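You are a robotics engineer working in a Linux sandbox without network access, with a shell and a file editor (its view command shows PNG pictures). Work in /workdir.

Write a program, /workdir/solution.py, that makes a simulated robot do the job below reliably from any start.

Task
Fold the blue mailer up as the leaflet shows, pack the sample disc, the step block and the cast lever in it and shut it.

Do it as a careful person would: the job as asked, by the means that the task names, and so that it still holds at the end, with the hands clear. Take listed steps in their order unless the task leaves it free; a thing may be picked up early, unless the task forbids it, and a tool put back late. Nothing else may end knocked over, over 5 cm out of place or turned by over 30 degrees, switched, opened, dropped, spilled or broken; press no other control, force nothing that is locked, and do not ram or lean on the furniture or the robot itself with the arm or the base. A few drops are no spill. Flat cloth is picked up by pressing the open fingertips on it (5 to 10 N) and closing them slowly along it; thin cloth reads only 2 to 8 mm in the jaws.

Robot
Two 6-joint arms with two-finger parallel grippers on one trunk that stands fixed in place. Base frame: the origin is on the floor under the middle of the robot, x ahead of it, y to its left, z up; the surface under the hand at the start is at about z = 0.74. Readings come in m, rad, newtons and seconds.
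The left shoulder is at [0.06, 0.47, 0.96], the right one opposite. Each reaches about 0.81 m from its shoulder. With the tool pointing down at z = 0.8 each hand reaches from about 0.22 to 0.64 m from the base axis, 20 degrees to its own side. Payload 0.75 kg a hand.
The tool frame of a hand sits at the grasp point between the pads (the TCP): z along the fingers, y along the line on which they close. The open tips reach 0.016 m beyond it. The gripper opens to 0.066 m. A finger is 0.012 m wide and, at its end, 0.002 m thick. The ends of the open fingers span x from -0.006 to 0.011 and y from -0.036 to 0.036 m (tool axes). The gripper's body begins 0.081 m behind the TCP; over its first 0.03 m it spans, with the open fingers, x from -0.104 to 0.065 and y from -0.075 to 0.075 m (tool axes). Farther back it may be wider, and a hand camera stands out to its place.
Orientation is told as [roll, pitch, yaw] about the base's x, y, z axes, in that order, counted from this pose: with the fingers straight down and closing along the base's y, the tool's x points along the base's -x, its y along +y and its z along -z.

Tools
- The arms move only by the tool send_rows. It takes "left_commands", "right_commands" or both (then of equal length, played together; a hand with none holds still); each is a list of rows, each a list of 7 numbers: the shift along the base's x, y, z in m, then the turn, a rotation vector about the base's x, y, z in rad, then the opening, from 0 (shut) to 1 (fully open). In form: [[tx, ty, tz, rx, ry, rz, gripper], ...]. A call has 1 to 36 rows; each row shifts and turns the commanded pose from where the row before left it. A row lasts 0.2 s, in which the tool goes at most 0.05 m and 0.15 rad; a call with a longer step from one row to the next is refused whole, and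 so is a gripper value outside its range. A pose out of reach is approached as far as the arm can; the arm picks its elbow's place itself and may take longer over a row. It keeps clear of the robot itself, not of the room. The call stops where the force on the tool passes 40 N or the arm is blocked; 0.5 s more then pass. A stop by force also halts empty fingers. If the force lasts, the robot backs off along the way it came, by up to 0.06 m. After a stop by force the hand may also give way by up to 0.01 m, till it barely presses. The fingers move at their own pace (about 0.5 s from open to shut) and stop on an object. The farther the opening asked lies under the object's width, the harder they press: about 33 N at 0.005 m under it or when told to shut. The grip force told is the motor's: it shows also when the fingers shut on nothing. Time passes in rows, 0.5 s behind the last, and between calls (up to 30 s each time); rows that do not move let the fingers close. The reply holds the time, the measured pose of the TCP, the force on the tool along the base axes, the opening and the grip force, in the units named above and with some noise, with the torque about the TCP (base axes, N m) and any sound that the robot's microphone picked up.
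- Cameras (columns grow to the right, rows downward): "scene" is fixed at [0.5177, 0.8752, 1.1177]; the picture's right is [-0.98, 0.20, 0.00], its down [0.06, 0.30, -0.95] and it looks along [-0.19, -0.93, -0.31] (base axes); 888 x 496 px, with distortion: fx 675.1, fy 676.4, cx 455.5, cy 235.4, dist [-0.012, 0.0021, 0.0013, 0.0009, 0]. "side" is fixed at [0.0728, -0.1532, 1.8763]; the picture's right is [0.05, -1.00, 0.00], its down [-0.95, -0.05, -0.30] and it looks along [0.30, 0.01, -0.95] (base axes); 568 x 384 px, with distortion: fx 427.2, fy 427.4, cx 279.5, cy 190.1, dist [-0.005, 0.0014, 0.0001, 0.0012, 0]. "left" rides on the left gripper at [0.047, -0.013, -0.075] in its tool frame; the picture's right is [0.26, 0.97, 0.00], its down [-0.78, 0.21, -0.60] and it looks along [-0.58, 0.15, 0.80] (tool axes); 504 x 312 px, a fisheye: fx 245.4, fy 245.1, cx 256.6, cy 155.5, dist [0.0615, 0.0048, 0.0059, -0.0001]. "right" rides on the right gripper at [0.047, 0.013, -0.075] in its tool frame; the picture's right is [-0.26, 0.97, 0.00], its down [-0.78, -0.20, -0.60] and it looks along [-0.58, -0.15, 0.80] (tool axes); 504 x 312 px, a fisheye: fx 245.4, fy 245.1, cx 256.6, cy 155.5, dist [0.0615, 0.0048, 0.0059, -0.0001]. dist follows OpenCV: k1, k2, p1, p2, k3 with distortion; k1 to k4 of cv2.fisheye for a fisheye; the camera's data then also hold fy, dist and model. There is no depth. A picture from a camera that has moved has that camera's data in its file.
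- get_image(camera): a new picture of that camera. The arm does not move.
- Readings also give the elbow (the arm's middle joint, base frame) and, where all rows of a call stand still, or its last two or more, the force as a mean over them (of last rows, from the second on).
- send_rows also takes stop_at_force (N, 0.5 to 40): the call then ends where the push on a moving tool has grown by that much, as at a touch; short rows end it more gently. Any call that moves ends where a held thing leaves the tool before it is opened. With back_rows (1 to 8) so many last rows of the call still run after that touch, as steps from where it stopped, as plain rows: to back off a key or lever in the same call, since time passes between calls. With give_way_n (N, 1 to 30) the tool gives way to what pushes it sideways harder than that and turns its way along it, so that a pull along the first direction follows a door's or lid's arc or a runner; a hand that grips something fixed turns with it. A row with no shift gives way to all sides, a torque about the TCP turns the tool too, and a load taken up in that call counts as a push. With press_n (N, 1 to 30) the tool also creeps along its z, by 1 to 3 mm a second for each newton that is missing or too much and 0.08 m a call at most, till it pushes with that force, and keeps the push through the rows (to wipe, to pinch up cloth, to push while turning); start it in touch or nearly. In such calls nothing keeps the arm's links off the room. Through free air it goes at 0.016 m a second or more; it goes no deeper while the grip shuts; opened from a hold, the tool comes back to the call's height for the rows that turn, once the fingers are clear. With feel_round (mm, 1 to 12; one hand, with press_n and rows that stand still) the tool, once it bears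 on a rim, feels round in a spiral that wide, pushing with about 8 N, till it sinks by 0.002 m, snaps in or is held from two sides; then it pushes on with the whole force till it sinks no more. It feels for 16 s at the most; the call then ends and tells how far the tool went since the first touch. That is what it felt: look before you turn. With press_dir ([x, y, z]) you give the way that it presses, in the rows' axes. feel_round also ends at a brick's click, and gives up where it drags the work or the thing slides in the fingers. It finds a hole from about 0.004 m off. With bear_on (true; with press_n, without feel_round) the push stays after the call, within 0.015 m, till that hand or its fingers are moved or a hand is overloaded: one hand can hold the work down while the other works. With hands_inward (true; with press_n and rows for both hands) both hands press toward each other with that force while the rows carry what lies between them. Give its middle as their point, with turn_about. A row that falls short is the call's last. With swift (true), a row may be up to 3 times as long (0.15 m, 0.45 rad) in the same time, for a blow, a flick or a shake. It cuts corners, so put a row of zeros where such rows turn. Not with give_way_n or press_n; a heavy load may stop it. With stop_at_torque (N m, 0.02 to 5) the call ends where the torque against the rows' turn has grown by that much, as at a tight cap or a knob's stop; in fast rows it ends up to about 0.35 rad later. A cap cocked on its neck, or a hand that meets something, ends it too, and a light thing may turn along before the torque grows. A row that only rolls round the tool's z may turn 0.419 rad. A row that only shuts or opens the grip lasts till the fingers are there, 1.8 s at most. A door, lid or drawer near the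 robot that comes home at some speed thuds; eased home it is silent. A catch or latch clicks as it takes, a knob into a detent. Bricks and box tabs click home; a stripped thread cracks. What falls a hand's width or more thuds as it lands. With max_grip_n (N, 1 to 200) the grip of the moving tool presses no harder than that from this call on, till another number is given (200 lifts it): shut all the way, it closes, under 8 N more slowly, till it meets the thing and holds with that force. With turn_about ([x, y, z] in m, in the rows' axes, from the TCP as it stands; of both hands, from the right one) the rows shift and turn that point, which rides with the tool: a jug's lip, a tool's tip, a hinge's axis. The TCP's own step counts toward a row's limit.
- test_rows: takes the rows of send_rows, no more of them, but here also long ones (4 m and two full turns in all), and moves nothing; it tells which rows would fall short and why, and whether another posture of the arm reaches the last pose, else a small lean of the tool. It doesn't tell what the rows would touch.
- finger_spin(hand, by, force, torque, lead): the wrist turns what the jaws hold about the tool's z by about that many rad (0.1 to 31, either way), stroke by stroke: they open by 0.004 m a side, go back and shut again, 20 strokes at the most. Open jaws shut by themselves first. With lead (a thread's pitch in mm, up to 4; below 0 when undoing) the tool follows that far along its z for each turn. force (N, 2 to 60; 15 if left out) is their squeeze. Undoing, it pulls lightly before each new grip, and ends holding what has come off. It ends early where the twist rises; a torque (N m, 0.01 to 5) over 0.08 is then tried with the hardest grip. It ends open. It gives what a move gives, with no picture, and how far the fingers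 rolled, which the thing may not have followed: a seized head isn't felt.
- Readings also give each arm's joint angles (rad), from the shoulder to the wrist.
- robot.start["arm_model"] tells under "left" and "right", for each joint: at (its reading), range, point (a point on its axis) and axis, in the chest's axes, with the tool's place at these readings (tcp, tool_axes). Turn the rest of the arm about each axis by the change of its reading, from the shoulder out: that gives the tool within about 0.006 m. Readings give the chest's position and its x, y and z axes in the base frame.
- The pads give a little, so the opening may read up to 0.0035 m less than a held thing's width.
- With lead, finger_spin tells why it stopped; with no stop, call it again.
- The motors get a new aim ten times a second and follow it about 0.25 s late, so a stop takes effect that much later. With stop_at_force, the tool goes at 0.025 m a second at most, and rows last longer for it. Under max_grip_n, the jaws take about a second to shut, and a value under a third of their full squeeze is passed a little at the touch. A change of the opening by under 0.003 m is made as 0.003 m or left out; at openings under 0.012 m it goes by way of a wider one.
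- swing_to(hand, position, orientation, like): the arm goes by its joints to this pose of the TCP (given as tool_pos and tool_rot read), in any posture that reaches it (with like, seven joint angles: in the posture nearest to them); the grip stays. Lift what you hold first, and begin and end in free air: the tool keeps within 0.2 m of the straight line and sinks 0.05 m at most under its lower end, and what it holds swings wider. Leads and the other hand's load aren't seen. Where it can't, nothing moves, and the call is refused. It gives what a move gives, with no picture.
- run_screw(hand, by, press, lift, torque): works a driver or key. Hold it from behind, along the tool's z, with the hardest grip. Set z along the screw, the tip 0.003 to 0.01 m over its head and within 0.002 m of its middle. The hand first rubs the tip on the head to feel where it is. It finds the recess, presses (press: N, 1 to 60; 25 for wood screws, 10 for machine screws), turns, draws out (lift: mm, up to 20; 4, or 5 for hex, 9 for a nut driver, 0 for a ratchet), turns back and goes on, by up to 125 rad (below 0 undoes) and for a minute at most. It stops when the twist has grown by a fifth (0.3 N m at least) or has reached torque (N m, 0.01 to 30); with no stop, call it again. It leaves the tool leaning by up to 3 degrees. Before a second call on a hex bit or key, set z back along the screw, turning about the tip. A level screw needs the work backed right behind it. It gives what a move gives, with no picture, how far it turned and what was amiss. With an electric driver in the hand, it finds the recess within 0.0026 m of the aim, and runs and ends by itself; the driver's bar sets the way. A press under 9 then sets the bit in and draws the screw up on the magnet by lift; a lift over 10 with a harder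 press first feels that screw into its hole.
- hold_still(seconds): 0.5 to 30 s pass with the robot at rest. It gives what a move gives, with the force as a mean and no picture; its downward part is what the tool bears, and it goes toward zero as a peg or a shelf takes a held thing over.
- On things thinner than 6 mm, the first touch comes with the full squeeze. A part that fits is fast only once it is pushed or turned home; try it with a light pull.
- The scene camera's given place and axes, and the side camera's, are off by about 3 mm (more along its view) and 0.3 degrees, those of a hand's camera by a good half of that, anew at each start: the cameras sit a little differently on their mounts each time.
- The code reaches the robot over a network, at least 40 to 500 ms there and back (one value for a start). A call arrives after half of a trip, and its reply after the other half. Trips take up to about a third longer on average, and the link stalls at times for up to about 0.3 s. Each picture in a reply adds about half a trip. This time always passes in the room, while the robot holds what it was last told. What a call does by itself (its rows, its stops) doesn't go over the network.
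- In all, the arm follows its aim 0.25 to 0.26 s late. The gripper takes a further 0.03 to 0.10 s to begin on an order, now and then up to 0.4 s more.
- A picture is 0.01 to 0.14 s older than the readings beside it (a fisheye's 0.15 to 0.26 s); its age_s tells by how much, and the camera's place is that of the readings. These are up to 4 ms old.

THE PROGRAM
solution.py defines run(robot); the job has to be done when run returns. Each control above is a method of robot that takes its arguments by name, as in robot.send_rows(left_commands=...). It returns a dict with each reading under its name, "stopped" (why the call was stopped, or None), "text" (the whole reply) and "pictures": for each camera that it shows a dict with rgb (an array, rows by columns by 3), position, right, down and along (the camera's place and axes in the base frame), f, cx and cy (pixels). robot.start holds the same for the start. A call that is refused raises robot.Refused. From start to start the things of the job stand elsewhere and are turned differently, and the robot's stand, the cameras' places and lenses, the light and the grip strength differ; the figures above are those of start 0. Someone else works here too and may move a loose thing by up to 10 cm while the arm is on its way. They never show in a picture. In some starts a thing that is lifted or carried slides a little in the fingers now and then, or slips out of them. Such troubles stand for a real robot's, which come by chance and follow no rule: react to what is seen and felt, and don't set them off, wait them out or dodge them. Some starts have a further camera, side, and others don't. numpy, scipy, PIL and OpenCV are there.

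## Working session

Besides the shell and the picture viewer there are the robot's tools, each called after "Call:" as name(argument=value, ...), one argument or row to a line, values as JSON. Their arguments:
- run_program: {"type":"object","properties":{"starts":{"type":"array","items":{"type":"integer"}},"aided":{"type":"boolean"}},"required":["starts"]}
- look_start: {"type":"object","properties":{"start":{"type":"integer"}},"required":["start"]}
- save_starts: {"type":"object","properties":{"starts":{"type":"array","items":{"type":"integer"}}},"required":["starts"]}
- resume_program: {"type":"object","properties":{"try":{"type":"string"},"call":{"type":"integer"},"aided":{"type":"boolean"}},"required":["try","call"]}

Start 0 reads:
t: 0.0
left_tool_pos: [0.4198, 0.284, 0.9847]
left_tool_rot: [0.005, 0.014, -0.003]
left_contact_force: [0.4, -0.2, 0.4]
left_ft_torque: [0.02, 0.02, 0.0]
left_width: 0.066
left_grip_force: 0.1
left_joint angles: [0.476, 0.185, 0.0, 1.585, 0.002, 1.386, 0.471]
left_elbow: [0.161, 0.4181, 1.244]
right_tool_pos: [0.3342, -0.1113, 1.0247]
right_tool_rot: [-0.012, 0.01, 0.005]
right_contact_force: [-0.3, -0.2, 0.3]
right_ft_torque: [0.02, -0.03, 0.0]
right_width: 0.066
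right_grip_force: 0.0
right_joint angles: [0.918, 0.335, 0.0, 1.232, 0.002, 1.59, 0.911]
right_elbow: [0.1539, -0.3471, 1.2239]
chest position: [-0.0002, -0.0001, 0.96]
chest axes: [[1.0, 0.0, 0.0], [0.0, 1.0, 0.0], [0.0, 0.0, 1.0]]
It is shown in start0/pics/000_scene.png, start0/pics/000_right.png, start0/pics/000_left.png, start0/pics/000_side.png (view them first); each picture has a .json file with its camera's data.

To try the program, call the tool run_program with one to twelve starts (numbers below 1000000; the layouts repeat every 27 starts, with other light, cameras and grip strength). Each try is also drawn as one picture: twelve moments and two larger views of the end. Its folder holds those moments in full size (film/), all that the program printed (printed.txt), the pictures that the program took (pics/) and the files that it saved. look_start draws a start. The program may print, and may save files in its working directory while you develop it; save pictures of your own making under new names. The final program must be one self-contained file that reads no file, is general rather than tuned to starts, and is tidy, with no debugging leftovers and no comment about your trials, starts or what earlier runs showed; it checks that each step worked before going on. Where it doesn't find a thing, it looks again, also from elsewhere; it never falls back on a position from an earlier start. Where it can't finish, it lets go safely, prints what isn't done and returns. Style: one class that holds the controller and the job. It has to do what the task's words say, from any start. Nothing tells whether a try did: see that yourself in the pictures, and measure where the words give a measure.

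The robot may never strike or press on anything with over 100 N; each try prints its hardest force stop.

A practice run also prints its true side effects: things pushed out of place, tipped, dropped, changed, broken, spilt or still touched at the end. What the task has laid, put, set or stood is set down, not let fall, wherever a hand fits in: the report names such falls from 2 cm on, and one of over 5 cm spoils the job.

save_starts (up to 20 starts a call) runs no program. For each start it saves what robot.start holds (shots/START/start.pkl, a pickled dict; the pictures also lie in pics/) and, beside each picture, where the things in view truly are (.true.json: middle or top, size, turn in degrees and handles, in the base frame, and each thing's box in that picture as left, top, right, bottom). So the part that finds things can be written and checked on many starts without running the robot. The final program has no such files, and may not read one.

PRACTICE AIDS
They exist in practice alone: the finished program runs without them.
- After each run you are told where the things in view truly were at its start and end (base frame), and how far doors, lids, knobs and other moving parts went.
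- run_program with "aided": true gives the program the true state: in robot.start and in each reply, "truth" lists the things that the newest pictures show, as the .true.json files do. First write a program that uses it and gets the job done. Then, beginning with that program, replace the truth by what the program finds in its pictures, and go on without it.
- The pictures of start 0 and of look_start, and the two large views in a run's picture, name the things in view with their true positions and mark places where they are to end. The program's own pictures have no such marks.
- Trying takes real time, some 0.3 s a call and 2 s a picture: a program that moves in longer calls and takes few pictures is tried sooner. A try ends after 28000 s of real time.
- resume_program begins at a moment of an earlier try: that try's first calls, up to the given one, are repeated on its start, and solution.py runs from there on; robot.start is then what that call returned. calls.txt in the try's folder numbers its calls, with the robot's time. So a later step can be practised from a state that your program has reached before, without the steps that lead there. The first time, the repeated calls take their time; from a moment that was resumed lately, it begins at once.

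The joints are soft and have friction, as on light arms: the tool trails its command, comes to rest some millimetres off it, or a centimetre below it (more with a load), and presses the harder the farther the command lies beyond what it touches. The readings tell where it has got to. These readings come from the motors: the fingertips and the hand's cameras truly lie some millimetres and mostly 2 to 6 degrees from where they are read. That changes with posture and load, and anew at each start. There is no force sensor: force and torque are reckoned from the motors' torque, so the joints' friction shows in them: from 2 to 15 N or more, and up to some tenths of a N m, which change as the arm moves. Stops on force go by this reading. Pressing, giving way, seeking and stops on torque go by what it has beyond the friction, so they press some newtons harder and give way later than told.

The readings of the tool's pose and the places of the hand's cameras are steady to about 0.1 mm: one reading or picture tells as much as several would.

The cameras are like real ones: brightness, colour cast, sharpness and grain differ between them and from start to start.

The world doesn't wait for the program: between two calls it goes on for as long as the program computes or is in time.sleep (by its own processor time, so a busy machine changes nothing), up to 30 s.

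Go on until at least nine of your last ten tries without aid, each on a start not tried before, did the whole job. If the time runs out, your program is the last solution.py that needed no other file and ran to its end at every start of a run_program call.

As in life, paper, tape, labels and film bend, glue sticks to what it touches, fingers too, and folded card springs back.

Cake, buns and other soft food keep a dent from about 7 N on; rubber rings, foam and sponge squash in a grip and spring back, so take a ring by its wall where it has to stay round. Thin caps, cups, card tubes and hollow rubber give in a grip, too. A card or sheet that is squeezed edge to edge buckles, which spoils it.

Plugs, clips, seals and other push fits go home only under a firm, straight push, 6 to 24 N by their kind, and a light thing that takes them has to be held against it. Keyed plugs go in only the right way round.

```bash
cd /workdir; ls -laR . | head -60; nproc; free -g; python3 -V; python3 -c "import cv2, numpy, scipy; print(cv2.__version__, numpy.__version__, scipy.__version__)"
```

```text
.:
total 16
drwxr-xr-x  4 agent agent 4096 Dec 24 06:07 .
drwxr-xr-x 22 root  root  4096 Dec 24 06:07 ..
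drwxr-xr-x  2 agent agent 4096 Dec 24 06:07 pics
drwxr-xr-x  3 agent agent 4096 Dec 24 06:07 start0

./pics:
total 8
drwxr-xr-x 2 agent agent 4096 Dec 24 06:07 .
drwxr-xr-x 4 agent agent 4096 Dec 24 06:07 ..

./start0:
total 12
drwxr-xr-x 3 agent agent 4096 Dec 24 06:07 .
drwxr-xr-x 4 agent agent 4096 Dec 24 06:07 ..
drwxr-xr-x 2 agent agent 4096 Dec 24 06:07 pics

./start0/pics:
total 1268
drwxr-xr-x 2 agent agent   4096 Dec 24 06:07 .
drwxr-xr-x 3 agent agent   4096 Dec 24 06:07 ..
-rw-r--r-- 1 agent agent    274 Jan  1  1970 000_left.json
-rw-r--r-- 1 agent agent 247322 Jan  1  1970 000_left.png
-rw-r--r-- 1 agent agent    274 Jan  1  1970 000_right.json
-rw-r--r-- 1 agent agent 223236 Jan  1  1970 000_right.png
-rw-r--r-- 1 agent agent    274 Jan  1  1970 000_scene.json
-rw-r--r-- 1 agent agent 530057 Jan  1  1970 000_scene.png
-rw-r--r-- 1 agent agent    273 Jan  1  1970 000_side.json
-rw-r--r-- 1 agent agent 263827 Jan  1  1970 000_side.png
2
               total        used        free      shared  buff/cache   available
Mem:               3           0           3           0           0           3
Swap:              0           0           0
Python 3.13.15
4.12.0 2.3.5 1.16.1
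```

View /workdir/start0/pics/000_scene.png

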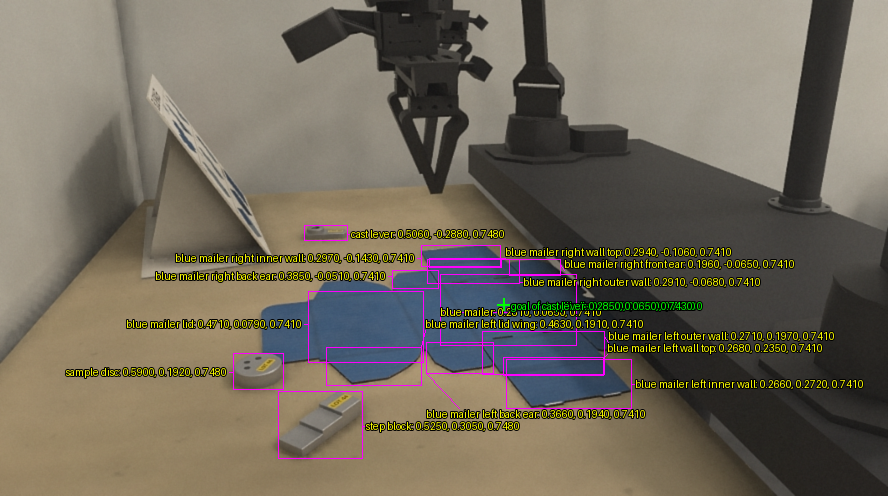

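View /workdir/start0/pics/000_right.png

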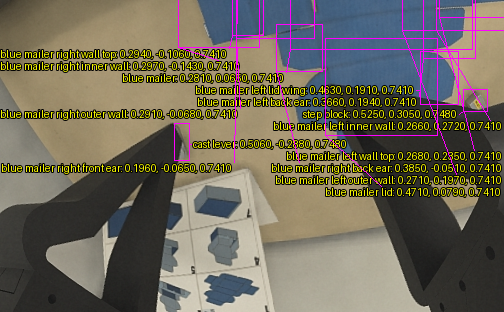

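View /workdir/start0/pics/000_left.png

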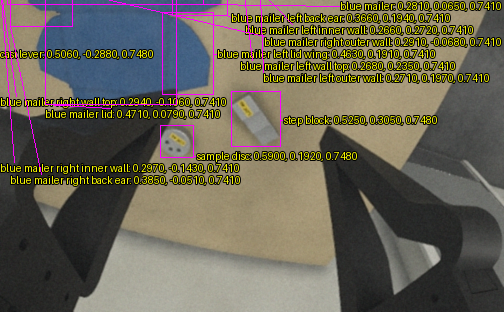

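View /workdir/start0/pics/000_side.png

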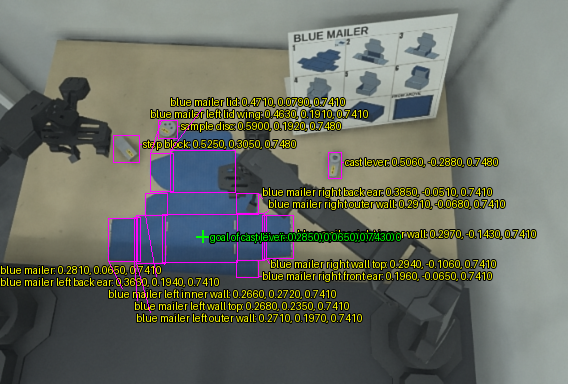

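Call:
save_starts(
  starts=[0,1,2,3,4,5,6,7,8,9,10,11,12,13,14,15,16,17,18,19],
)

```text
shots/0: start.pkl, pics/000_scene.true.json, pics/000_right.true.json, pics/000_left.true.json, pics/000_side.true.json
shots/1: start.pkl, pics/000_scene.true.json, pics/000_right.true.json, pics/000_left.true.json, pics/000_side.true.json
shots/2: start.pkl, pics/000_scene.true.json, pics/000_right.true.json, pics/000_left.true.json, pics/000_side.true.json
shots/3: start.pkl, pics/000_scene.true.json, pics/000_right.true.json, pics/000_left.true.json, pics/000_side.true.json
shots/4: start.pkl, pics/000_scene.true.json, pics/000_right.true.json, pics/000_left.true.json, pics/000_side.true.json
shots/5: start.pkl, pics/000_scene.true.json, pics/000_right.true.json, pics/000_left.true.json, pics/000_side.true.json
shots/6: start.pkl, pics/000_scene.true.json, pics/000_right.true.json, pics/000_left.true.json, pics/000_side.true.json
shots/7: start.pkl, pics/000_scene.true.json, pics/000_right.true.json, pics/000_left.true.json, pics/000_side.true.json
shots/8: start.pkl, pics/000_scene.true.json, pics/000_right.true.json, pics/000_left.true.json, pics/000_side.true.json
shots/9: start.pkl, pics/000_scene.true.json, pics/000_right.true.json, pics/000_left.true.json, pics/000_side.true.json
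shots/10: start.pkl, pics/000_scene.true.json, pics/000_right.true.json, pics/000_left.true.json, pics/000_side.true.json
shots/11: start.pkl, pics/000_scene.true.json, pics/000_right.true.json, pics/000_left.true.json, pics/000_side.true.json
shots/12: start.pkl, pics/000_scene.true.json, pics/000_right.true.json, pics/000_left.true.json, pics/000_side.true.json
shots/13: start.pkl, pics/000_scene.true.json, pics/000_right.true.json, pics/000_left.true.json, pics/000_side.true.json
shots/14: start.pkl, pics/000_scene.true.json, pics/000_right.true.json, pics/000_left.true.json, pics/000_side.true.json
shots/15: start.pkl, pics/000_scene.true.json, pics/000_right.true.json, pics/000_left.true.json, pics/000_side.true.json
shots/16: start.pkl, pics/000_scene.true.json, pics/000_right.true.json, pics/000_left.true.json, pics/000_side.true.json
shots/17: start.pkl, pics/000_scene.true.json, pics/000_right.true.json, pics/000_left.true.json, pics/000_side.true.json
shots/18: start.pkl, pics/000_scene.true.json, pics/000_right.true.json, pics/000_left.true.json, pics/000_side.true.json
shots/19: start.pkl, pics/000_scene.true.json, pics/000_right.true.json, pics/000_left.true.json, pics/000_side.true.json
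```

```bash
cd /workdir; cat start0/pics/*.json; ls shots/0 shots/0/pics
```

```text
{"position": [0.3743, 0.2718, 1.0615], "right": [-0.2526, 0.9676, 0.0064], "down": [0.7833, 0.2005, 0.5884], "along": [0.5681, 0.1537, -0.8085], "f": 245.4, "cx": 256.6, "cy": 155.5, "fy": 245.1, "dist": [0.0615, 0.0048, 0.0059, -0.0001], "model": "fisheye", "age_s": 0.159}{"position": [0.288, -0.0972, 1.1003], "right": [0.251, 0.9679, -0.0156], "down": [0.7817, -0.1931, 0.5929], "along": [0.5709, -0.161, -0.8052], "f": 245.4, "cx": 256.6, "cy": 155.5, "fy": 245.1, "dist": [0.0615, 0.0048, 0.0059, -0.0001], "model": "fisheye", "age_s": 0.166}{"position": [0.5177, 0.8752, 1.1177], "right": [-0.9795, 0.2015, 0.0], "down": [0.0627, 0.3046, -0.9504], "along": [-0.1915, -0.9309, -0.311], "f": 675.1, "cx": 455.5, "cy": 235.4, "fy": 676.4, "dist": [-0.012, 0.0021, 0.0013, 0.0009, 0], "model": "radial", "age_s": 0.046}{"position": [0.0728, -0.1532, 1.8763], "right": [0.0506, -0.9987, 0.0], "down": [-0.9537, -0.0483, -0.297], "along": [0.2966, 0.015, -0.9549], "f": 427.2, "cx": 279.5, "cy": 190.1, "fy": 427.4, "dist": [-0.005, 0.0014, 0.0001, 0.0012, 0], "model": "radial", "age_s": 0.04}shots/0:
pics
start.pkl

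shots/0/pics:
000_left.json
000_left.png
000_left.true.json
000_right.json
000_right.png
000_right.true.json
000_scene.json
000_scene.png
000_scene.true.json
000_side.json
000_side.png
000_side.true.json
```

Call:
save_starts(
  starts=[20,21,22,23,24,25,26],
)

```text
shots/20: start.pkl, pics/000_scene.true.json, pics/000_right.true.json, pics/000_left.true.json, pics/000_side.true.json
shots/21: start.pkl, pics/000_scene.true.json, pics/000_right.true.json, pics/000_left.true.json, pics/000_side.true.json
shots/22: start.pkl, pics/000_scene.true.json, pics/000_right.true.json, pics/000_left.true.json, pics/000_side.true.json
shots/23: start.pkl, pics/000_scene.true.json, pics/000_right.true.json, pics/000_left.true.json, pics/000_side.true.json
shots/24: start.pkl, pics/000_scene.true.json, pics/000_right.true.json, pics/000_left.true.json, pics/000_side.true.json
shots/25: start.pkl, pics/000_scene.true.json, pics/000_right.true.json, pics/000_left.true.json, pics/000_side.true.json
shots/26: start.pkl, pics/000_scene.true.json, pics/000_right.true.json, pics/000_left.true.json, pics/000_side.true.json
```

```bash
cd /workdir; python3 -c "
import json,pickle
d=json.load(open('shots/0/pics/000_side.true.json'))
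print(type(d))
for x in (d if isinstance(d,list) else d.items()): print(x)
s=pickle.load(open('shots/0/start.pkl','rb'))
for k,v in s.items():
    if k!='pictures': print(k,':',v)
for k,v in s['pictures'].items(): print(k, {a:(b if a!='rgb' else b.shape) for a,b in v.items()})
"
```

```text
<class 'dict'>
('time_s', 0.0)
('things', [{'name': 'blue mailer', 'centre': [0.281, 0.065, 0.741], 'size': [0.196, 0.123, 0.003], 'yaw': -86.0, 'tilt': 0, 'foot_top_z': [0.74, 0.743], 'box': [162, 214, 237, 262]}, {'name': 'sample disc', 'centre': [0.59, 0.192, 0.748], 'size': [0.05, 0.05, 0.016], 'yaw': -117.0, 'tilt': 0, 'foot_top_z': [0.74, 0.756], 'box': [158, 120, 177, 138]}, {'name': 'blue mailer inside', 'top': [0.285, 0.065, 0.743], 'size': [0.152, 0.096], 'yaw': -86.0}, {'name': 'step block', 'centre': [0.525, 0.305, 0.748], 'size': [0.082, 0.03, 0.017], 'yaw': -134.0, 'tilt': 0, 'foot_top_z': [0.74, 0.757], 'box': [113, 135, 139, 162]}, {'name': 'cast lever', 'centre': [0.506, -0.288, 0.748], 'size': [0.072, 0.035, 0.017], 'yaw': 172.0, 'tilt': 0, 'foot_top_z': [0.74, 0.757], 'box': [328, 152, 341, 178]}, {'name': 'blue mailer left lid wing', 'centre': [0.463, 0.191, 0.741], 'handles': [[0.473, 0.218, 0.741]], 'moves': 'turns', 'axis': [1.0, 0.07, 0.0], 'pivot': [0.463, 0.165, 0.741], 'now': 0.0, 'shut_open': [90.0, 0.0], 'box': [150, 153, 173, 191]}, {'name': 'blue mailer left back ear', 'centre': [0.366, 0.194, 0.741], 'handles': [[0.361, 0.215, 0.741]], 'moves': 'turns', 'axis': [1.0, 0.07, 0.0], 'pivot': [0.371, 0.166, 0.741], 'now': 0.0, 'shut_open': [90.0, 0.0], 'box': [145, 193, 167, 215]}, {'name': 'blue mailer right wall top', 'centre': [0.294, -0.106, 0.741], 'moves': 'turns', 'axis': [-1.0, -0.07, 0.0], 'pivot': [0.294, -0.102, 0.741], 'now': 0.0, 'shut_open': [90.0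, 0.0], 'box': [262, 215, 266, 259]}, {'name': 'blue mailer right inner wall', 'centre': [0.297, -0.143, 0.741], 'handles': [[0.299, -0.169, 0.741]], 'moves': 'turns', 'axis': [-1.0, -0.07, 0.0], 'pivot': [0.294, -0.109, 0.741], 'now': 0.0, 'shut_open': [90.0, 0.0], 'box': [266, 215, 293, 258]}, {'name': 'blue mailer left inner wall', 'centre': [0.266, 0.272, 0.741], 'handles': [[0.264, 0.298, 0.741]], 'moves': 'turns', 'axis': [1.0, 0.07, 0.0], 'pivot': [0.268, 0.238, 0.741], 'now': 0.0, 'shut_open': [90.0, 0.0], 'box': [108, 218, 137, 261]}, {'name': 'blue mailer right outer wall', 'centre': [0.291, -0.068, 0.741], 'moves': 'turns', 'axis': [-1.0, -0.07, 0.0], 'pivot': [0.289, -0.033, 0.741], 'now': 0.0, 'shut_open': [90.0, 0.0], 'box': [237, 213, 264, 260]}, {'name': 'blue mailer left wall top', 'centre': [0.268, 0.235, 0.741], 'moves': 'turns', 'axis': [1.0, 0.07, 0.0], 'pivot': [0.269, 0.231, 0.741], 'now': 0.0, 'shut_open': [90.0, 0.0], 'box': [134, 217, 140, 261]}, {'name': 'blue mailer right back ear', 'centre': [0.385, -0.051, 0.741], 'handles': [[0.383, -0.073, 0.741]], 'moves': 'turns', 'axis': [-1.0, -0.07, 0.0], 'pivot': [0.385, -0.023, 0.741], 'now': 0.0, 'shut_open': [90.0, 0.0], 'box': [236, 193, 258, 214]}, {'name': 'blue mailer left outer wall', 'centre': [0.271, 0.197, 0.741], 'moves': 'turns', 'axis': [1.0, 0.07, 0.0], 'pivot': [0.274, 0.163, 0.741], 'now': 0.0, 'shut_open': [90.0, 0.0], 'box': [136, 215, 165, 263]}, {'name': 'blue mailer right front ear', 'centre': [0.196, -0.065, 0.741], 'handles': [[0.202, -0.086, 0.741]], 'moves': 'turns', 'axis': [-1.0, -0.07, 0.0], 'pivot': [0.192, -0.037, 0.741], 'now': -0.0, 'shut_open': [90.0, 0.0], 'box': [236, 260, 258, 277]}, {'name': 'blue mailer lid', 'centre': [0.471, 0.079, 0.741], 'moves': 'turns', 'axis':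 [0.07, -1.0, 0.0], 'pivot': [0.411, 0.074, 0.741], 'now': -0.0, 'shut_open': [90.0, 0.0], 'box': [170, 150, 235, 192]}])
stopped : None
text : t: 0.0
left_tool_pos: [0.4198, 0.284, 0.9847]
left_tool_rot: [0.005, 0.014, -0.003]
left_contact_force: [0.4, -0.2, 0.4]
left_ft_torque: [0.02, 0.02, 0.0]
left_width: 0.066
left_grip_force: 0.1
left_joint angles: [0.476, 0.185, 0.0, 1.585, 0.002, 1.386, 0.471]
left_elbow: [0.161, 0.4181, 1.244]
right_tool_pos: [0.3342, -0.1113, 1.0247]
right_tool_rot: [-0.012, 0.01, 0.005]
right_contact_force: [-0.3, -0.2, 0.3]
right_ft_torque: [0.02, -0.03, 0.0]
right_width: 0.066
right_grip_force: 0.0
right_joint angles: [0.918, 0.335, 0.0, 1.232, 0.002, 1.59, 0.911]
right_elbow: [0.1539, -0.3471, 1.2239]
chest position: [-0.0002, -0.0001, 0.96]
chest axes: [[1.0, 0.0, 0.0], [0.0, 1.0, 0.0], [0.0, 0.0, 1.0]]
t : 0.0
left_tool_pos : [0.4198, 0.284, 0.9847]
left_tool_rot : [0.005, 0.014, -0.003]
left_contact_force : [0.4, -0.2, 0.4]
left_ft_torque : [0.02, 0.02, 0.0]
left_width : 0.066
left_grip_force : 0.1
left_joint angles : [0.476, 0.185, 0.0, 1.585, 0.002, 1.386, 0.471]
left_elbow : [0.161, 0.4181, 1.244]
right_tool_pos : [0.3342, -0.1113, 1.0247]
right_tool_rot : [-0.012, 0.01, 0.005]
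right_contact_force : [-0.3, -0.2, 0.3]
right_ft_torque : [0.02, -0.03, 0.0]
right_width : 0.066
right_grip_force : 0.0
right_joint angles : [0.918, 0.335, 0.0, 1.232, 0.002, 1.59, 0.911]
right_elbow : [0.1539, -0.3471, 1.2239]
chest position : [-0.0002, -0.0001, 0.96]
chest axes : [[1.0, 0.0, 0.0], [0.0, 1.0, 0.0], [0.0, 0.0, 1.0]]
arm_model : {'left': {'at': [0.4763, 0.1857, 0.0, 1.58476, 0.00209, 1.38597, 0.47194], 'range': [[-3.05433, 3.05433], [-1.81514, 1.22173], [0.0, 0.0], [0.03491, 3.10669], [-3.05433, 3.05433], [-1.8326, 2.19911], [-3.05433, 3.05433]], 'point': [[0.06, 0.47, -0.0481], [0.06, 0.47, 0.0], [0.06, 0.47, 0.0], [0.1612, 0.4178, 0.2839], [0.3354, 0.3279, 0.2442], [0.4225, 0.283, 0.2244], [0.4211, 0.2835, 0.1196]], 'axis': [[0.0, 0.0, -1.0], [0.4585, 0.8887, 0.0], [0.0, 0.0, 0.0], [0.4585, 0.8887, 0.0], [-0.871, 0.4494, 0.1983], [0.4581, 0.8889, -0.002], [0.0141, -0.005, 0.9999]], 'slides': [False, False, False, False, False, False, False], 'tcp': [0.4198, 0.284, 0.0246], 'tool_axes': [[-0.9999, 0.0031, 0.0133], [0.0032, 1.0, 0.005], [-0.0133, 0.005, -0.9999]]}, 'right': {'at': [0.91822, 0.33528, 0.0, 1.2329, 0.00105, 1.59017, 0.91141], 'range': [[-3.05433, 3.05433], [-1.81514, 1.22173], [0.0, 0.0], [0.03491, 3.10669], [-3.05433, 3.05433], [-1.8326, 2.19911], [-3.05433, 3.05433]], 'point': [[0.06, -0.47, -0.048], [0.06, -0.47, 0.0], [0.06, -0.47, 0.0], [0.1541, -0.3469, 0.2637], [0.2755, -0.188, 0.2642], [0.3363, -0.1085, 0.2645], [0.3351, -0.1099, 0.1598]], 'axis': [[0.0, 0.0, 1.0], [-0.7945, 0.6073, 0.0], [0.0, 0.0, 0.0], [-0.7945, 0.6073, 0.0], [0.6073, 0.7945, 0.0026], [-0.7945, 0.6073, 0.0011], [-0.0111, -0.0127, -0.9999]], 'slides': [False, False, False, False, False, False, False], 'tcp': [0.3341, -0.1111, 0.0648], 'tool_axes': [[-0.9999, -0.0059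, 0.0103], [-0.006, 0.9999, -0.0127], [-0.0103, -0.0127, -0.9999]]}}
scene {'position': array([0.5177, 0.8752, 1.1177]), 'right': array([-0.9795,  0.2015,  0.    ]), 'down': array([ 0.0627,  0.3046, -0.9504]), 'along': array([-0.1915, -0.9309, -0.311 ]), 'f': 675.1, 'cx': 455.5, 'cy': 235.4, 'fy': 676.4, 'dist': array([-0.012 ,  0.0021,  0.0013,  0.0009,  0.    ]), 'model': 'radial', 'age_s': 0.046, 'rgb': (496, 888, 3)}
right {'position': array([ 0.288 , -0.0972,  1.1003]), 'right': array([ 0.251 ,  0.9679, -0.0156]), 'down': array([ 0.7817, -0.1931,  0.5929]), 'along': array([ 0.5709, -0.161 , -0.8052]), 'f': 245.4, 'cx': 256.6, 'cy': 155.5, 'fy': 245.1, 'dist': array([ 0.0615,  0.0048,  0.0059, -0.0001]), 'model': 'fisheye', 'age_s': 0.166, 'rgb': (312, 504, 3)}
left {'position': array([0.3743, 0.2718, 1.0615]), 'right': array([-0.2526,  0.9676,  0.0064]), 'down': array([0.7833, 0.2005, 0.5884]), 'along': array([ 0.5681,  0.1537, -0.8085]), 'f': 245.4, 'cx': 256.6, 'cy': 155.5, 'fy': 245.1, 'dist': array([ 0.0615,  0.0048,  0.0059, -0.0001]), 'model': 'fisheye', 'age_s': 0.159, 'rgb': (312, 504, 3)}
side {'position': array([ 0.0728, -0.1532,  1.8763]), 'right': array([ 0.0506, -0.9987,  0.    ]), 'down': array([-0.9537, -0.0483, -0.297 ]), 'along': array([ 0.2966,  0.015 , -0.9549]), 'f': 427.2, 'cx': 279.5, 'cy': 190.1, 'fy': 427.4, 'dist': array([-0.005 ,  0.0014,  0.0001,  0.0012,  0.    ]), 'model': 'radial', 'age_s': 0.04, 'rgb': (384, 568, 3)}
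```

View /workdir/shots/0/pics/000_scene.png

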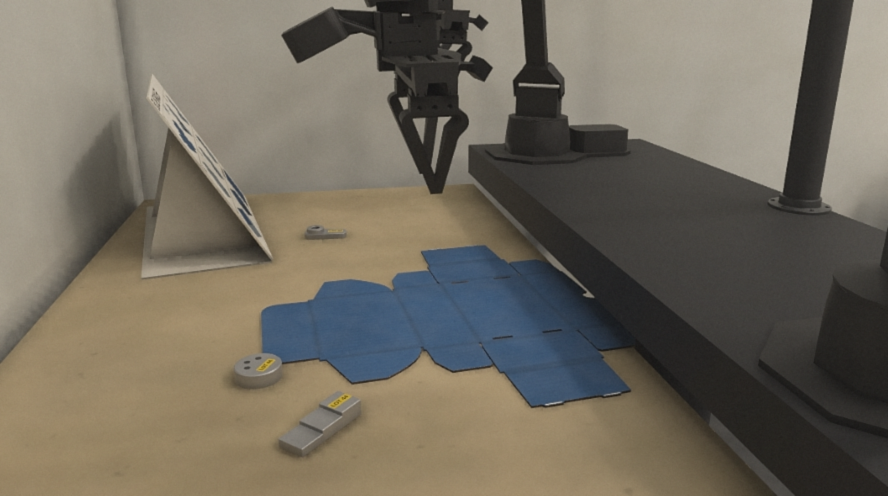

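```bash
cd /workdir; mkdir -p v; cat > mont.py <<'EOF'
import sys,cv2,numpy as np
def mont(files,cols,out,scale=1.0,labels=None):
    ims=[]
    for i,f in enumerate(files):
        im=cv2.imread(f) if isinstance(f,str) else f
        if im is None: im=np.zeros((100,100,3),np.uint8)
        im=cv2.resize(im,None,fx=scale,fy=scale,interpolation=cv2.INTER_AREA if scale<1 else cv2.INTER_CUBIC)
        l=labels[i] if labels else (f[-32:] if isinstance(f,str) else '')
        cv2.putText(im,l,(3,12),cv2.FONT_HERSHEY_SIMPLEX,0.4,(0,255,255),1)
        ims.append(im)
    h=max(i.shape[0] for i in ims);w=max(i.shape[1] for i in ims)
    rows=(len(ims)+cols-1)//cols
    M=np.zeros((rows*h,cols*w,3),np.uint8)
    for k,i in enumerate(ims): M[k//cols*h:k//cols*h+i.shape[0],k%cols*w:k%cols*w+i.shape[1]]=i
    cv2.imwrite(out,M)
if __name__=='__main__':
    mont(sys.argv[4:],int(sys.argv[2]),sys.argv[1],float(sys.argv[3]))
EOF
python3 mont.py v/a.png 3 1 $(for i in 0 1 2 3 4 5 6 7 8; do echo shots/$i/pics/000_side.png; done)
python3 mont.py v/b.png 3 0.65 $(for i in 0 1 2 3 4 5 6 7 8; do echo shots/$i/pics/000_scene.png; done)
python3 - <<'EOF'
import json,pickle,glob
for i in range(27):
    T={}
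    for f in glob.glob(f'shots/{i}/pics/*.true.json'):
        for t in json.load(open(f))['things']: T[t['name']]=t
    s=pickle.load(open(f'shots/{i}/start.pkl','rb'))
    print(i,' | '.join(f"{T[n]['centre'][:2]} {T[n]['yaw']}" if n in T else 'none' for n in ['blue mailer','sample disc','step block','cast lever']), T['blue mailer']['size'],T['blue mailer']['foot_top_z'], [n for n in T if not n.startswith('blue mailer') and n not in ('sample disc','step block','cast lever')])
EOF
```

```text
0 [0.281, 0.065] -86.0 | [0.59, 0.192] -117.0 | [0.525, 0.305] -134.0 | [0.506, -0.288] 172.0 [0.196, 0.123, 0.003] [0.74, 0.743] []
1 [0.299, -0.071] -57.0 | [0.287, 0.283] 29.0 | [0.617, 0.078] -27.0 | [0.459, -0.33] 65.0 [0.196, 0.123, 0.003] [0.74, 0.743] []
2 [0.354, 0.031] -52.0 | [0.622, 0.287] -29.0 | [0.741, 0.268] -130.0 | [0.41, -0.295] 135.0 [0.196, 0.123, 0.003] [0.74, 0.743] []
3 [0.292, 0.071] -92.0 | [0.448, 0.26] -125.0 | [0.317, 0.346] 174.0 | [0.554, -0.241] 75.0 [0.196, 0.123, 0.003] [0.74, 0.743] []
4 [0.274, 0.095] -112.0 | [0.45, 0.246] -95.0 | [0.588, 0.322] -4.0 | [0.459, -0.178] 12.0 [0.196, 0.123, 0.003] [0.74, 0.743] []
5 [0.252, -0.059] -108.0 | [0.588, 0.117] -151.0 | [0.39, 0.221] 66.0 | [0.37, -0.346] 21.0 [0.196, 0.123, 0.003] [0.74, 0.743] []
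6 [0.276, 0.041] -61.0 | [0.478, 0.322] 89.0 | [0.305, 0.344] 70.0 | [0.444, -0.276] 102.0 [0.196, 0.123, 0.003] [0.74, 0.743] []
7 [0.324, -0.132] -108.0 | [0.52, 0.239] 123.0 | [0.422, 0.277] 173.0 | [0.446, -0.361] 120.0 [0.196, 0.123, 0.003] [0.74, 0.743] []
8 [0.247, -0.051] -115.0 | [0.463, 0.166] 7.0 | [0.544, 0.302] 166.0 | [0.422, -0.314] -87.0 [0.196, 0.123, 0.003] [0.74, 0.743] []
9 [0.341, 0.126] -117.0 | [0.515, 0.252] 23.0 | [0.62, 0.249] 154.0 | [0.48, -0.261] 33.0 [0.196, 0.123, 0.003] [0.74, 0.743] []
10 [0.344, 0.008] -93.0 | [0.569, 0.255] -180.0 | [0.594, 0.43] 9.0 | [0.533, -0.218] -68.0 [0.196, 0.123, 0.003] [0.74, 0.743] []
11 [0.297, 0.047] -89.0 | [0.441, 0.199] 125.0 | [0.381, 0.359] 95.0 | [0.411, -0.307] -169.0 [0.196, 0.123, 0.003] [0.74, 0.743] []
12 [0.312, 0.064] -72.0 | [0.397, 0.265] -144.0 | [0.437, 0.394] -16.0 | [0.442, -0.198] 37.0 [0.196, 0.123, 0.003] [0.74, 0.743] []
13 [0.323, -0.026] -121.0 | [0.466, 0.293] -141.0 | [0.353, 0.368] -38.0 | [0.485, -0.358] 131.0 [0.196, 0.123, 0.003] [0.74, 0.743] []
14 [0.286, 0.089] -104.0 | [0.622, 0.295] 176.0 | [0.438, 0.291] 121.0 | [0.495, -0.226] 48.0 [0.196, 0.123, 0.003] [0.74, 0.743] []
15 [0.305, 0.068] -83.0 | [0.418, 0.257] -85.0 | [0.345, 0.446] 37.0 | [0.445, -0.285] -106.0 [0.196, 0.123, 0.003] [0.74, 0.743] []
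16 [0.243, -0.062] -113.0 | [0.628, 0.066] -33.0 | [0.402, 0.178] -54.0 | [0.428, -0.343] 134.0 [0.196, 0.123, 0.003] [0.74, 0.743] []
17 [0.371, 0.184] 172.0 | [0.534, 0.424] -26.0 | [0.362, 0.446] 69.0 | [0.456, -0.304] 80.0 [0.196, 0.123, 0.003] [0.74, 0.743] []
18 [0.246, -0.04] -83.0 | [0.382, 0.257] 67.0 | [0.394, 0.407] -105.0 | [0.533, -0.318] 172.0 [0.196, 0.123, 0.003] [0.74, 0.743] []
19 [0.254, 0.028] -96.0 | [0.317, 0.292] 121.0 | [0.403, 0.413] 78.0 | [0.445, -0.4] -36.0 [0.196, 0.123, 0.003] [0.74, 0.743] []
20 [0.325, 0.051] -93.0 | [0.596, 0.25] -76.0 | [0.46, 0.274] 102.0 | [0.391, -0.224] -147.0 [0.196, 0.123, 0.003] [0.74, 0.743] []
21 [0.251, 0.001] -85.0 | [0.585, 0.093] 167.0 | [0.534, 0.245] -126.0 | [0.438, -0.425] -168.0 [0.196, 0.123, 0.003] [0.74, 0.743] []
22 [0.249, 0.016] -105.0 | [0.426, 0.287] 23.0 | [0.477, 0.386] -9.0 | [0.452, -0.203] 61.0 [0.196, 0.123, 0.003] [0.74, 0.743] []
23 [0.281, -0.009] -98.0 | [0.429, 0.194] 146.0 | [0.371, 0.312] 57.0 | [0.432, -0.368] -34.0 [0.196, 0.123, 0.003] [0.74, 0.743] []
24 [0.307, 0.084] -114.0 | [0.684, 0.147] -21.0 | [0.508, 0.368] -71.0 | [0.455, -0.259] 164.0 [0.196, 0.123, 0.003] [0.74, 0.743] []
25 [0.33, 0.074] -108.0 | [0.583, 0.248] 83.0 | [0.481, 0.328] 80.0 | [0.611, -0.215] -26.0 [0.196, 0.123, 0.003] [0.74, 0.743] []
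26 [0.271, 0.004] -118.0 | [0.327, 0.5] 8.0 | [0.286, 0.349] 108.0 | [0.459, -0.256] -167.0 [0.196, 0.123, 0.003] [0.74, 0.743] []
```

View /workdir/v/a.png

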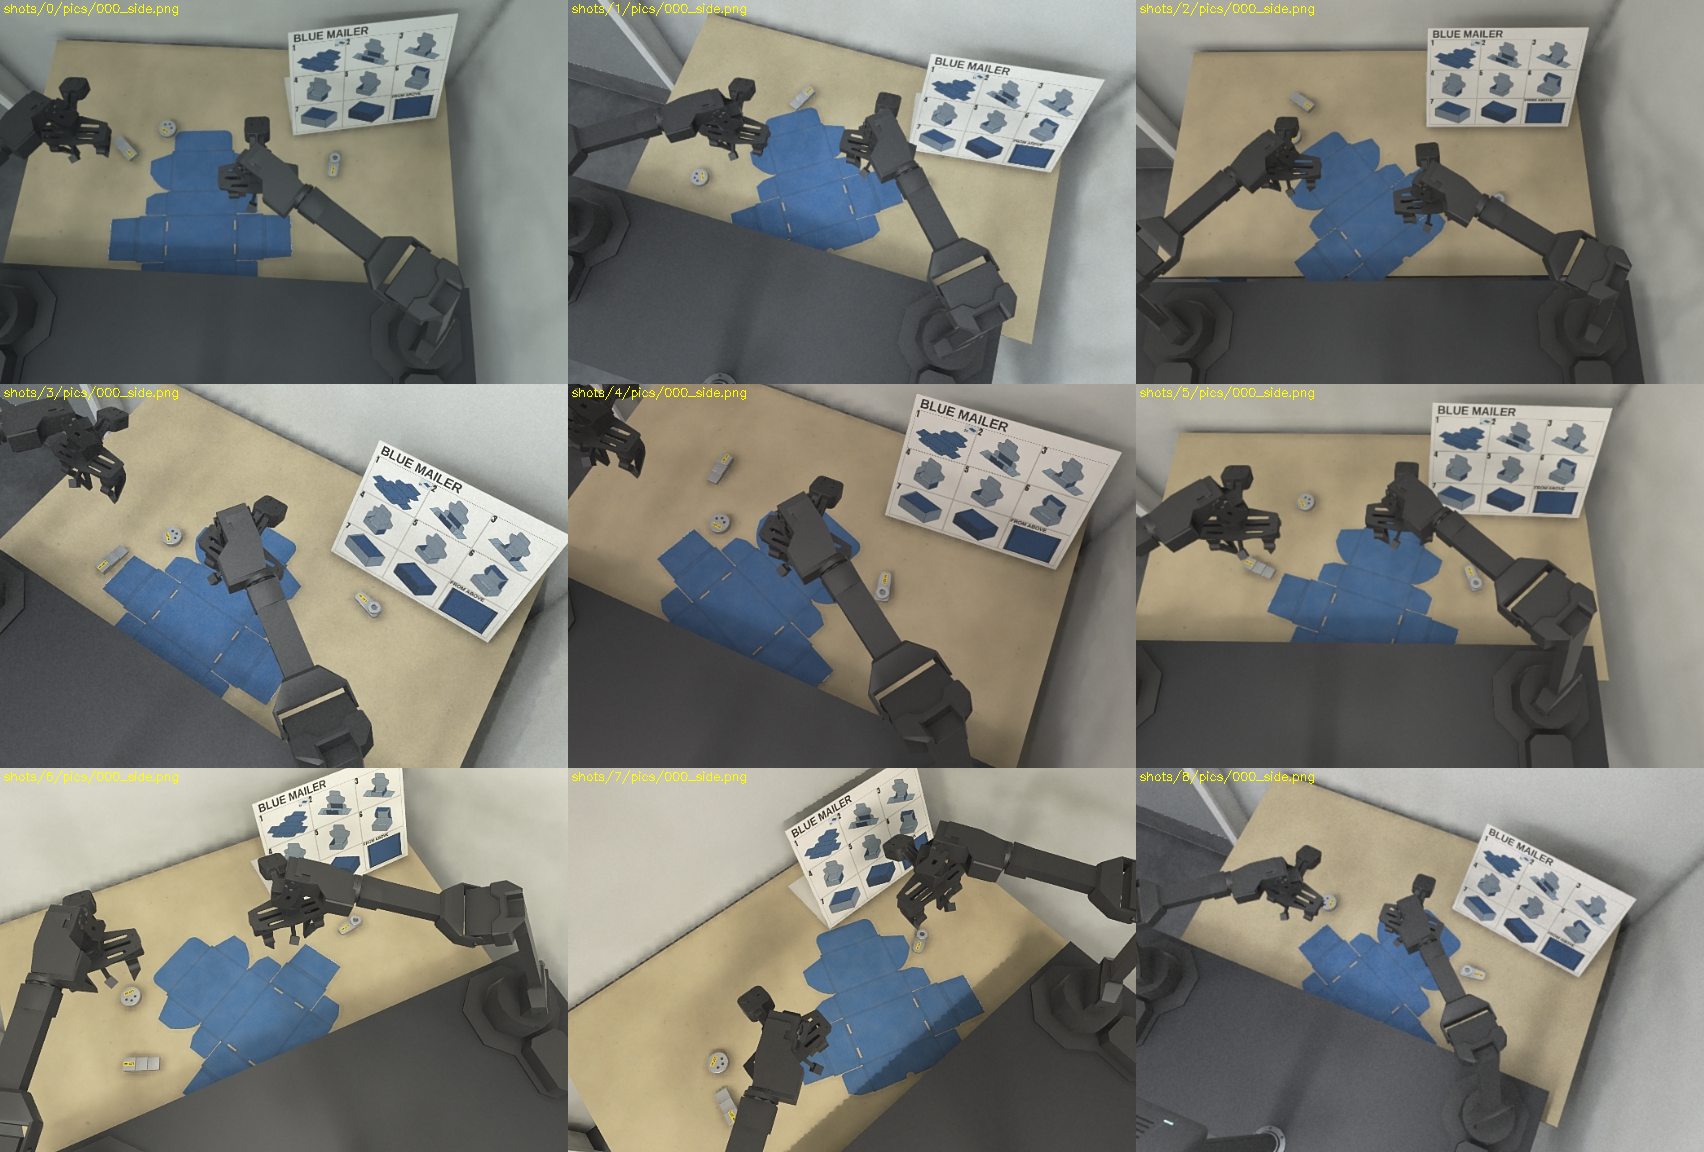

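View /workdir/v/b.png

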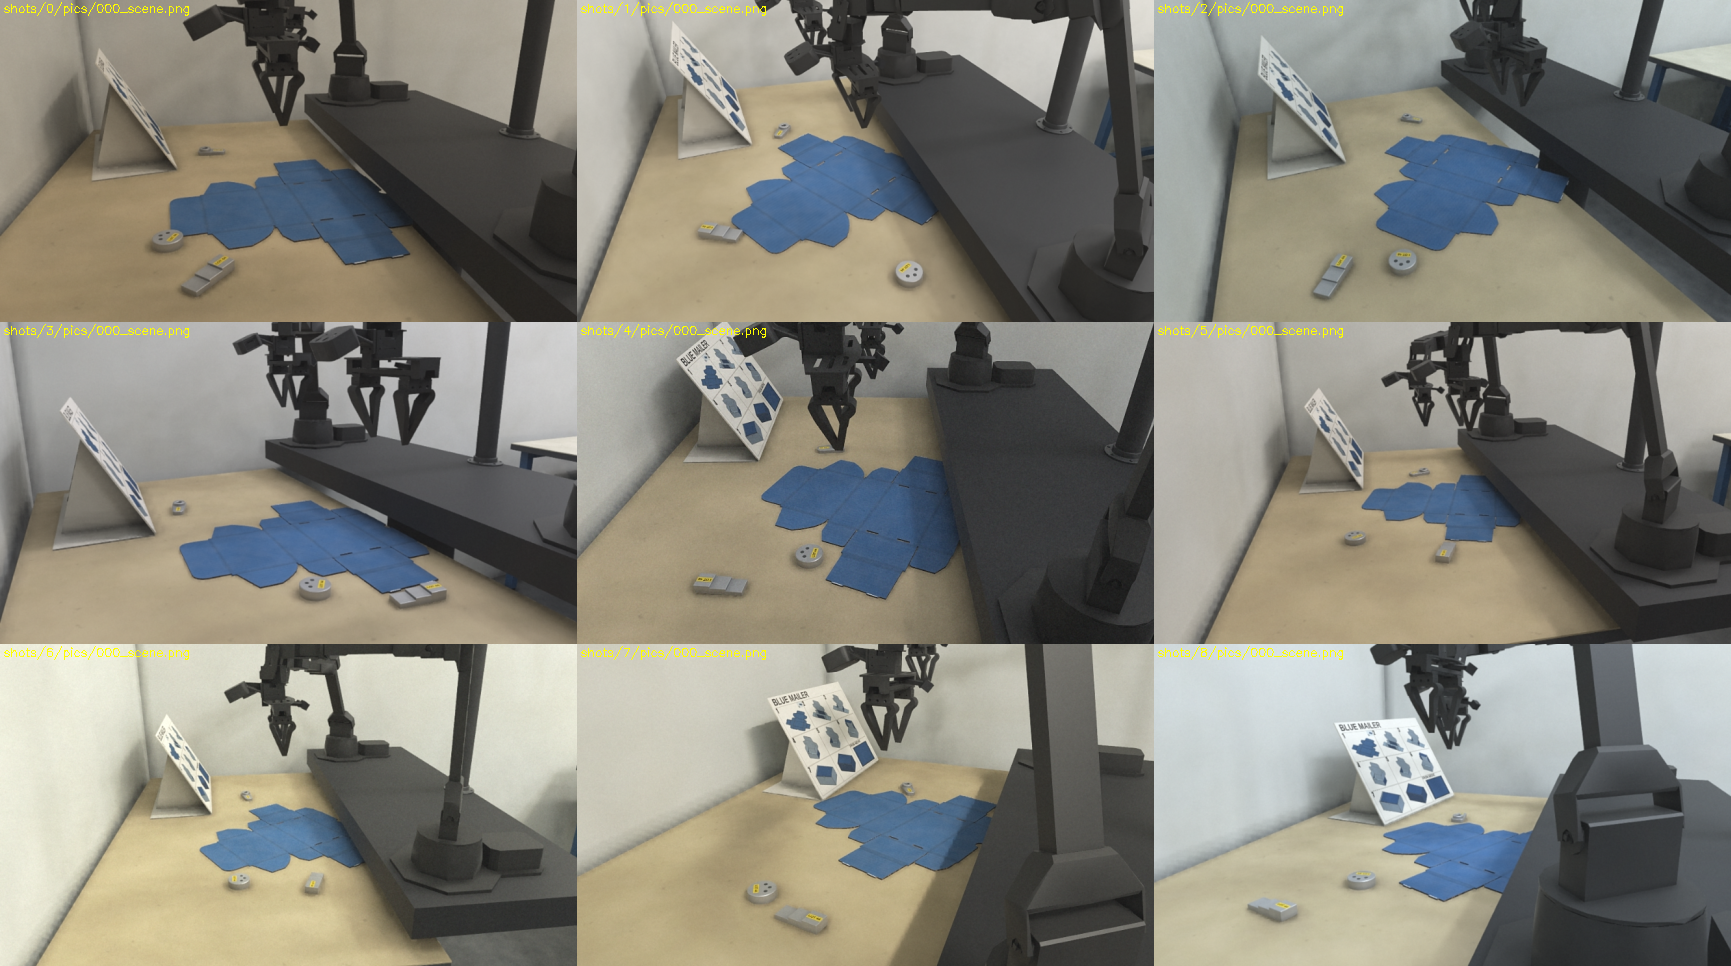

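```bash
cd /workdir; python3 mont.py v/a.png 3 1 $(for i in 9 10 11 12 13 14 15 16 17; do echo shots/$i/pics/000_side.png; done)
python3 mont.py v/b.png 3 1 $(for i in 18 19 20 21 22 23 24 25 26; do echo shots/$i/pics/000_side.png; done)
```

```text
(no output)
```

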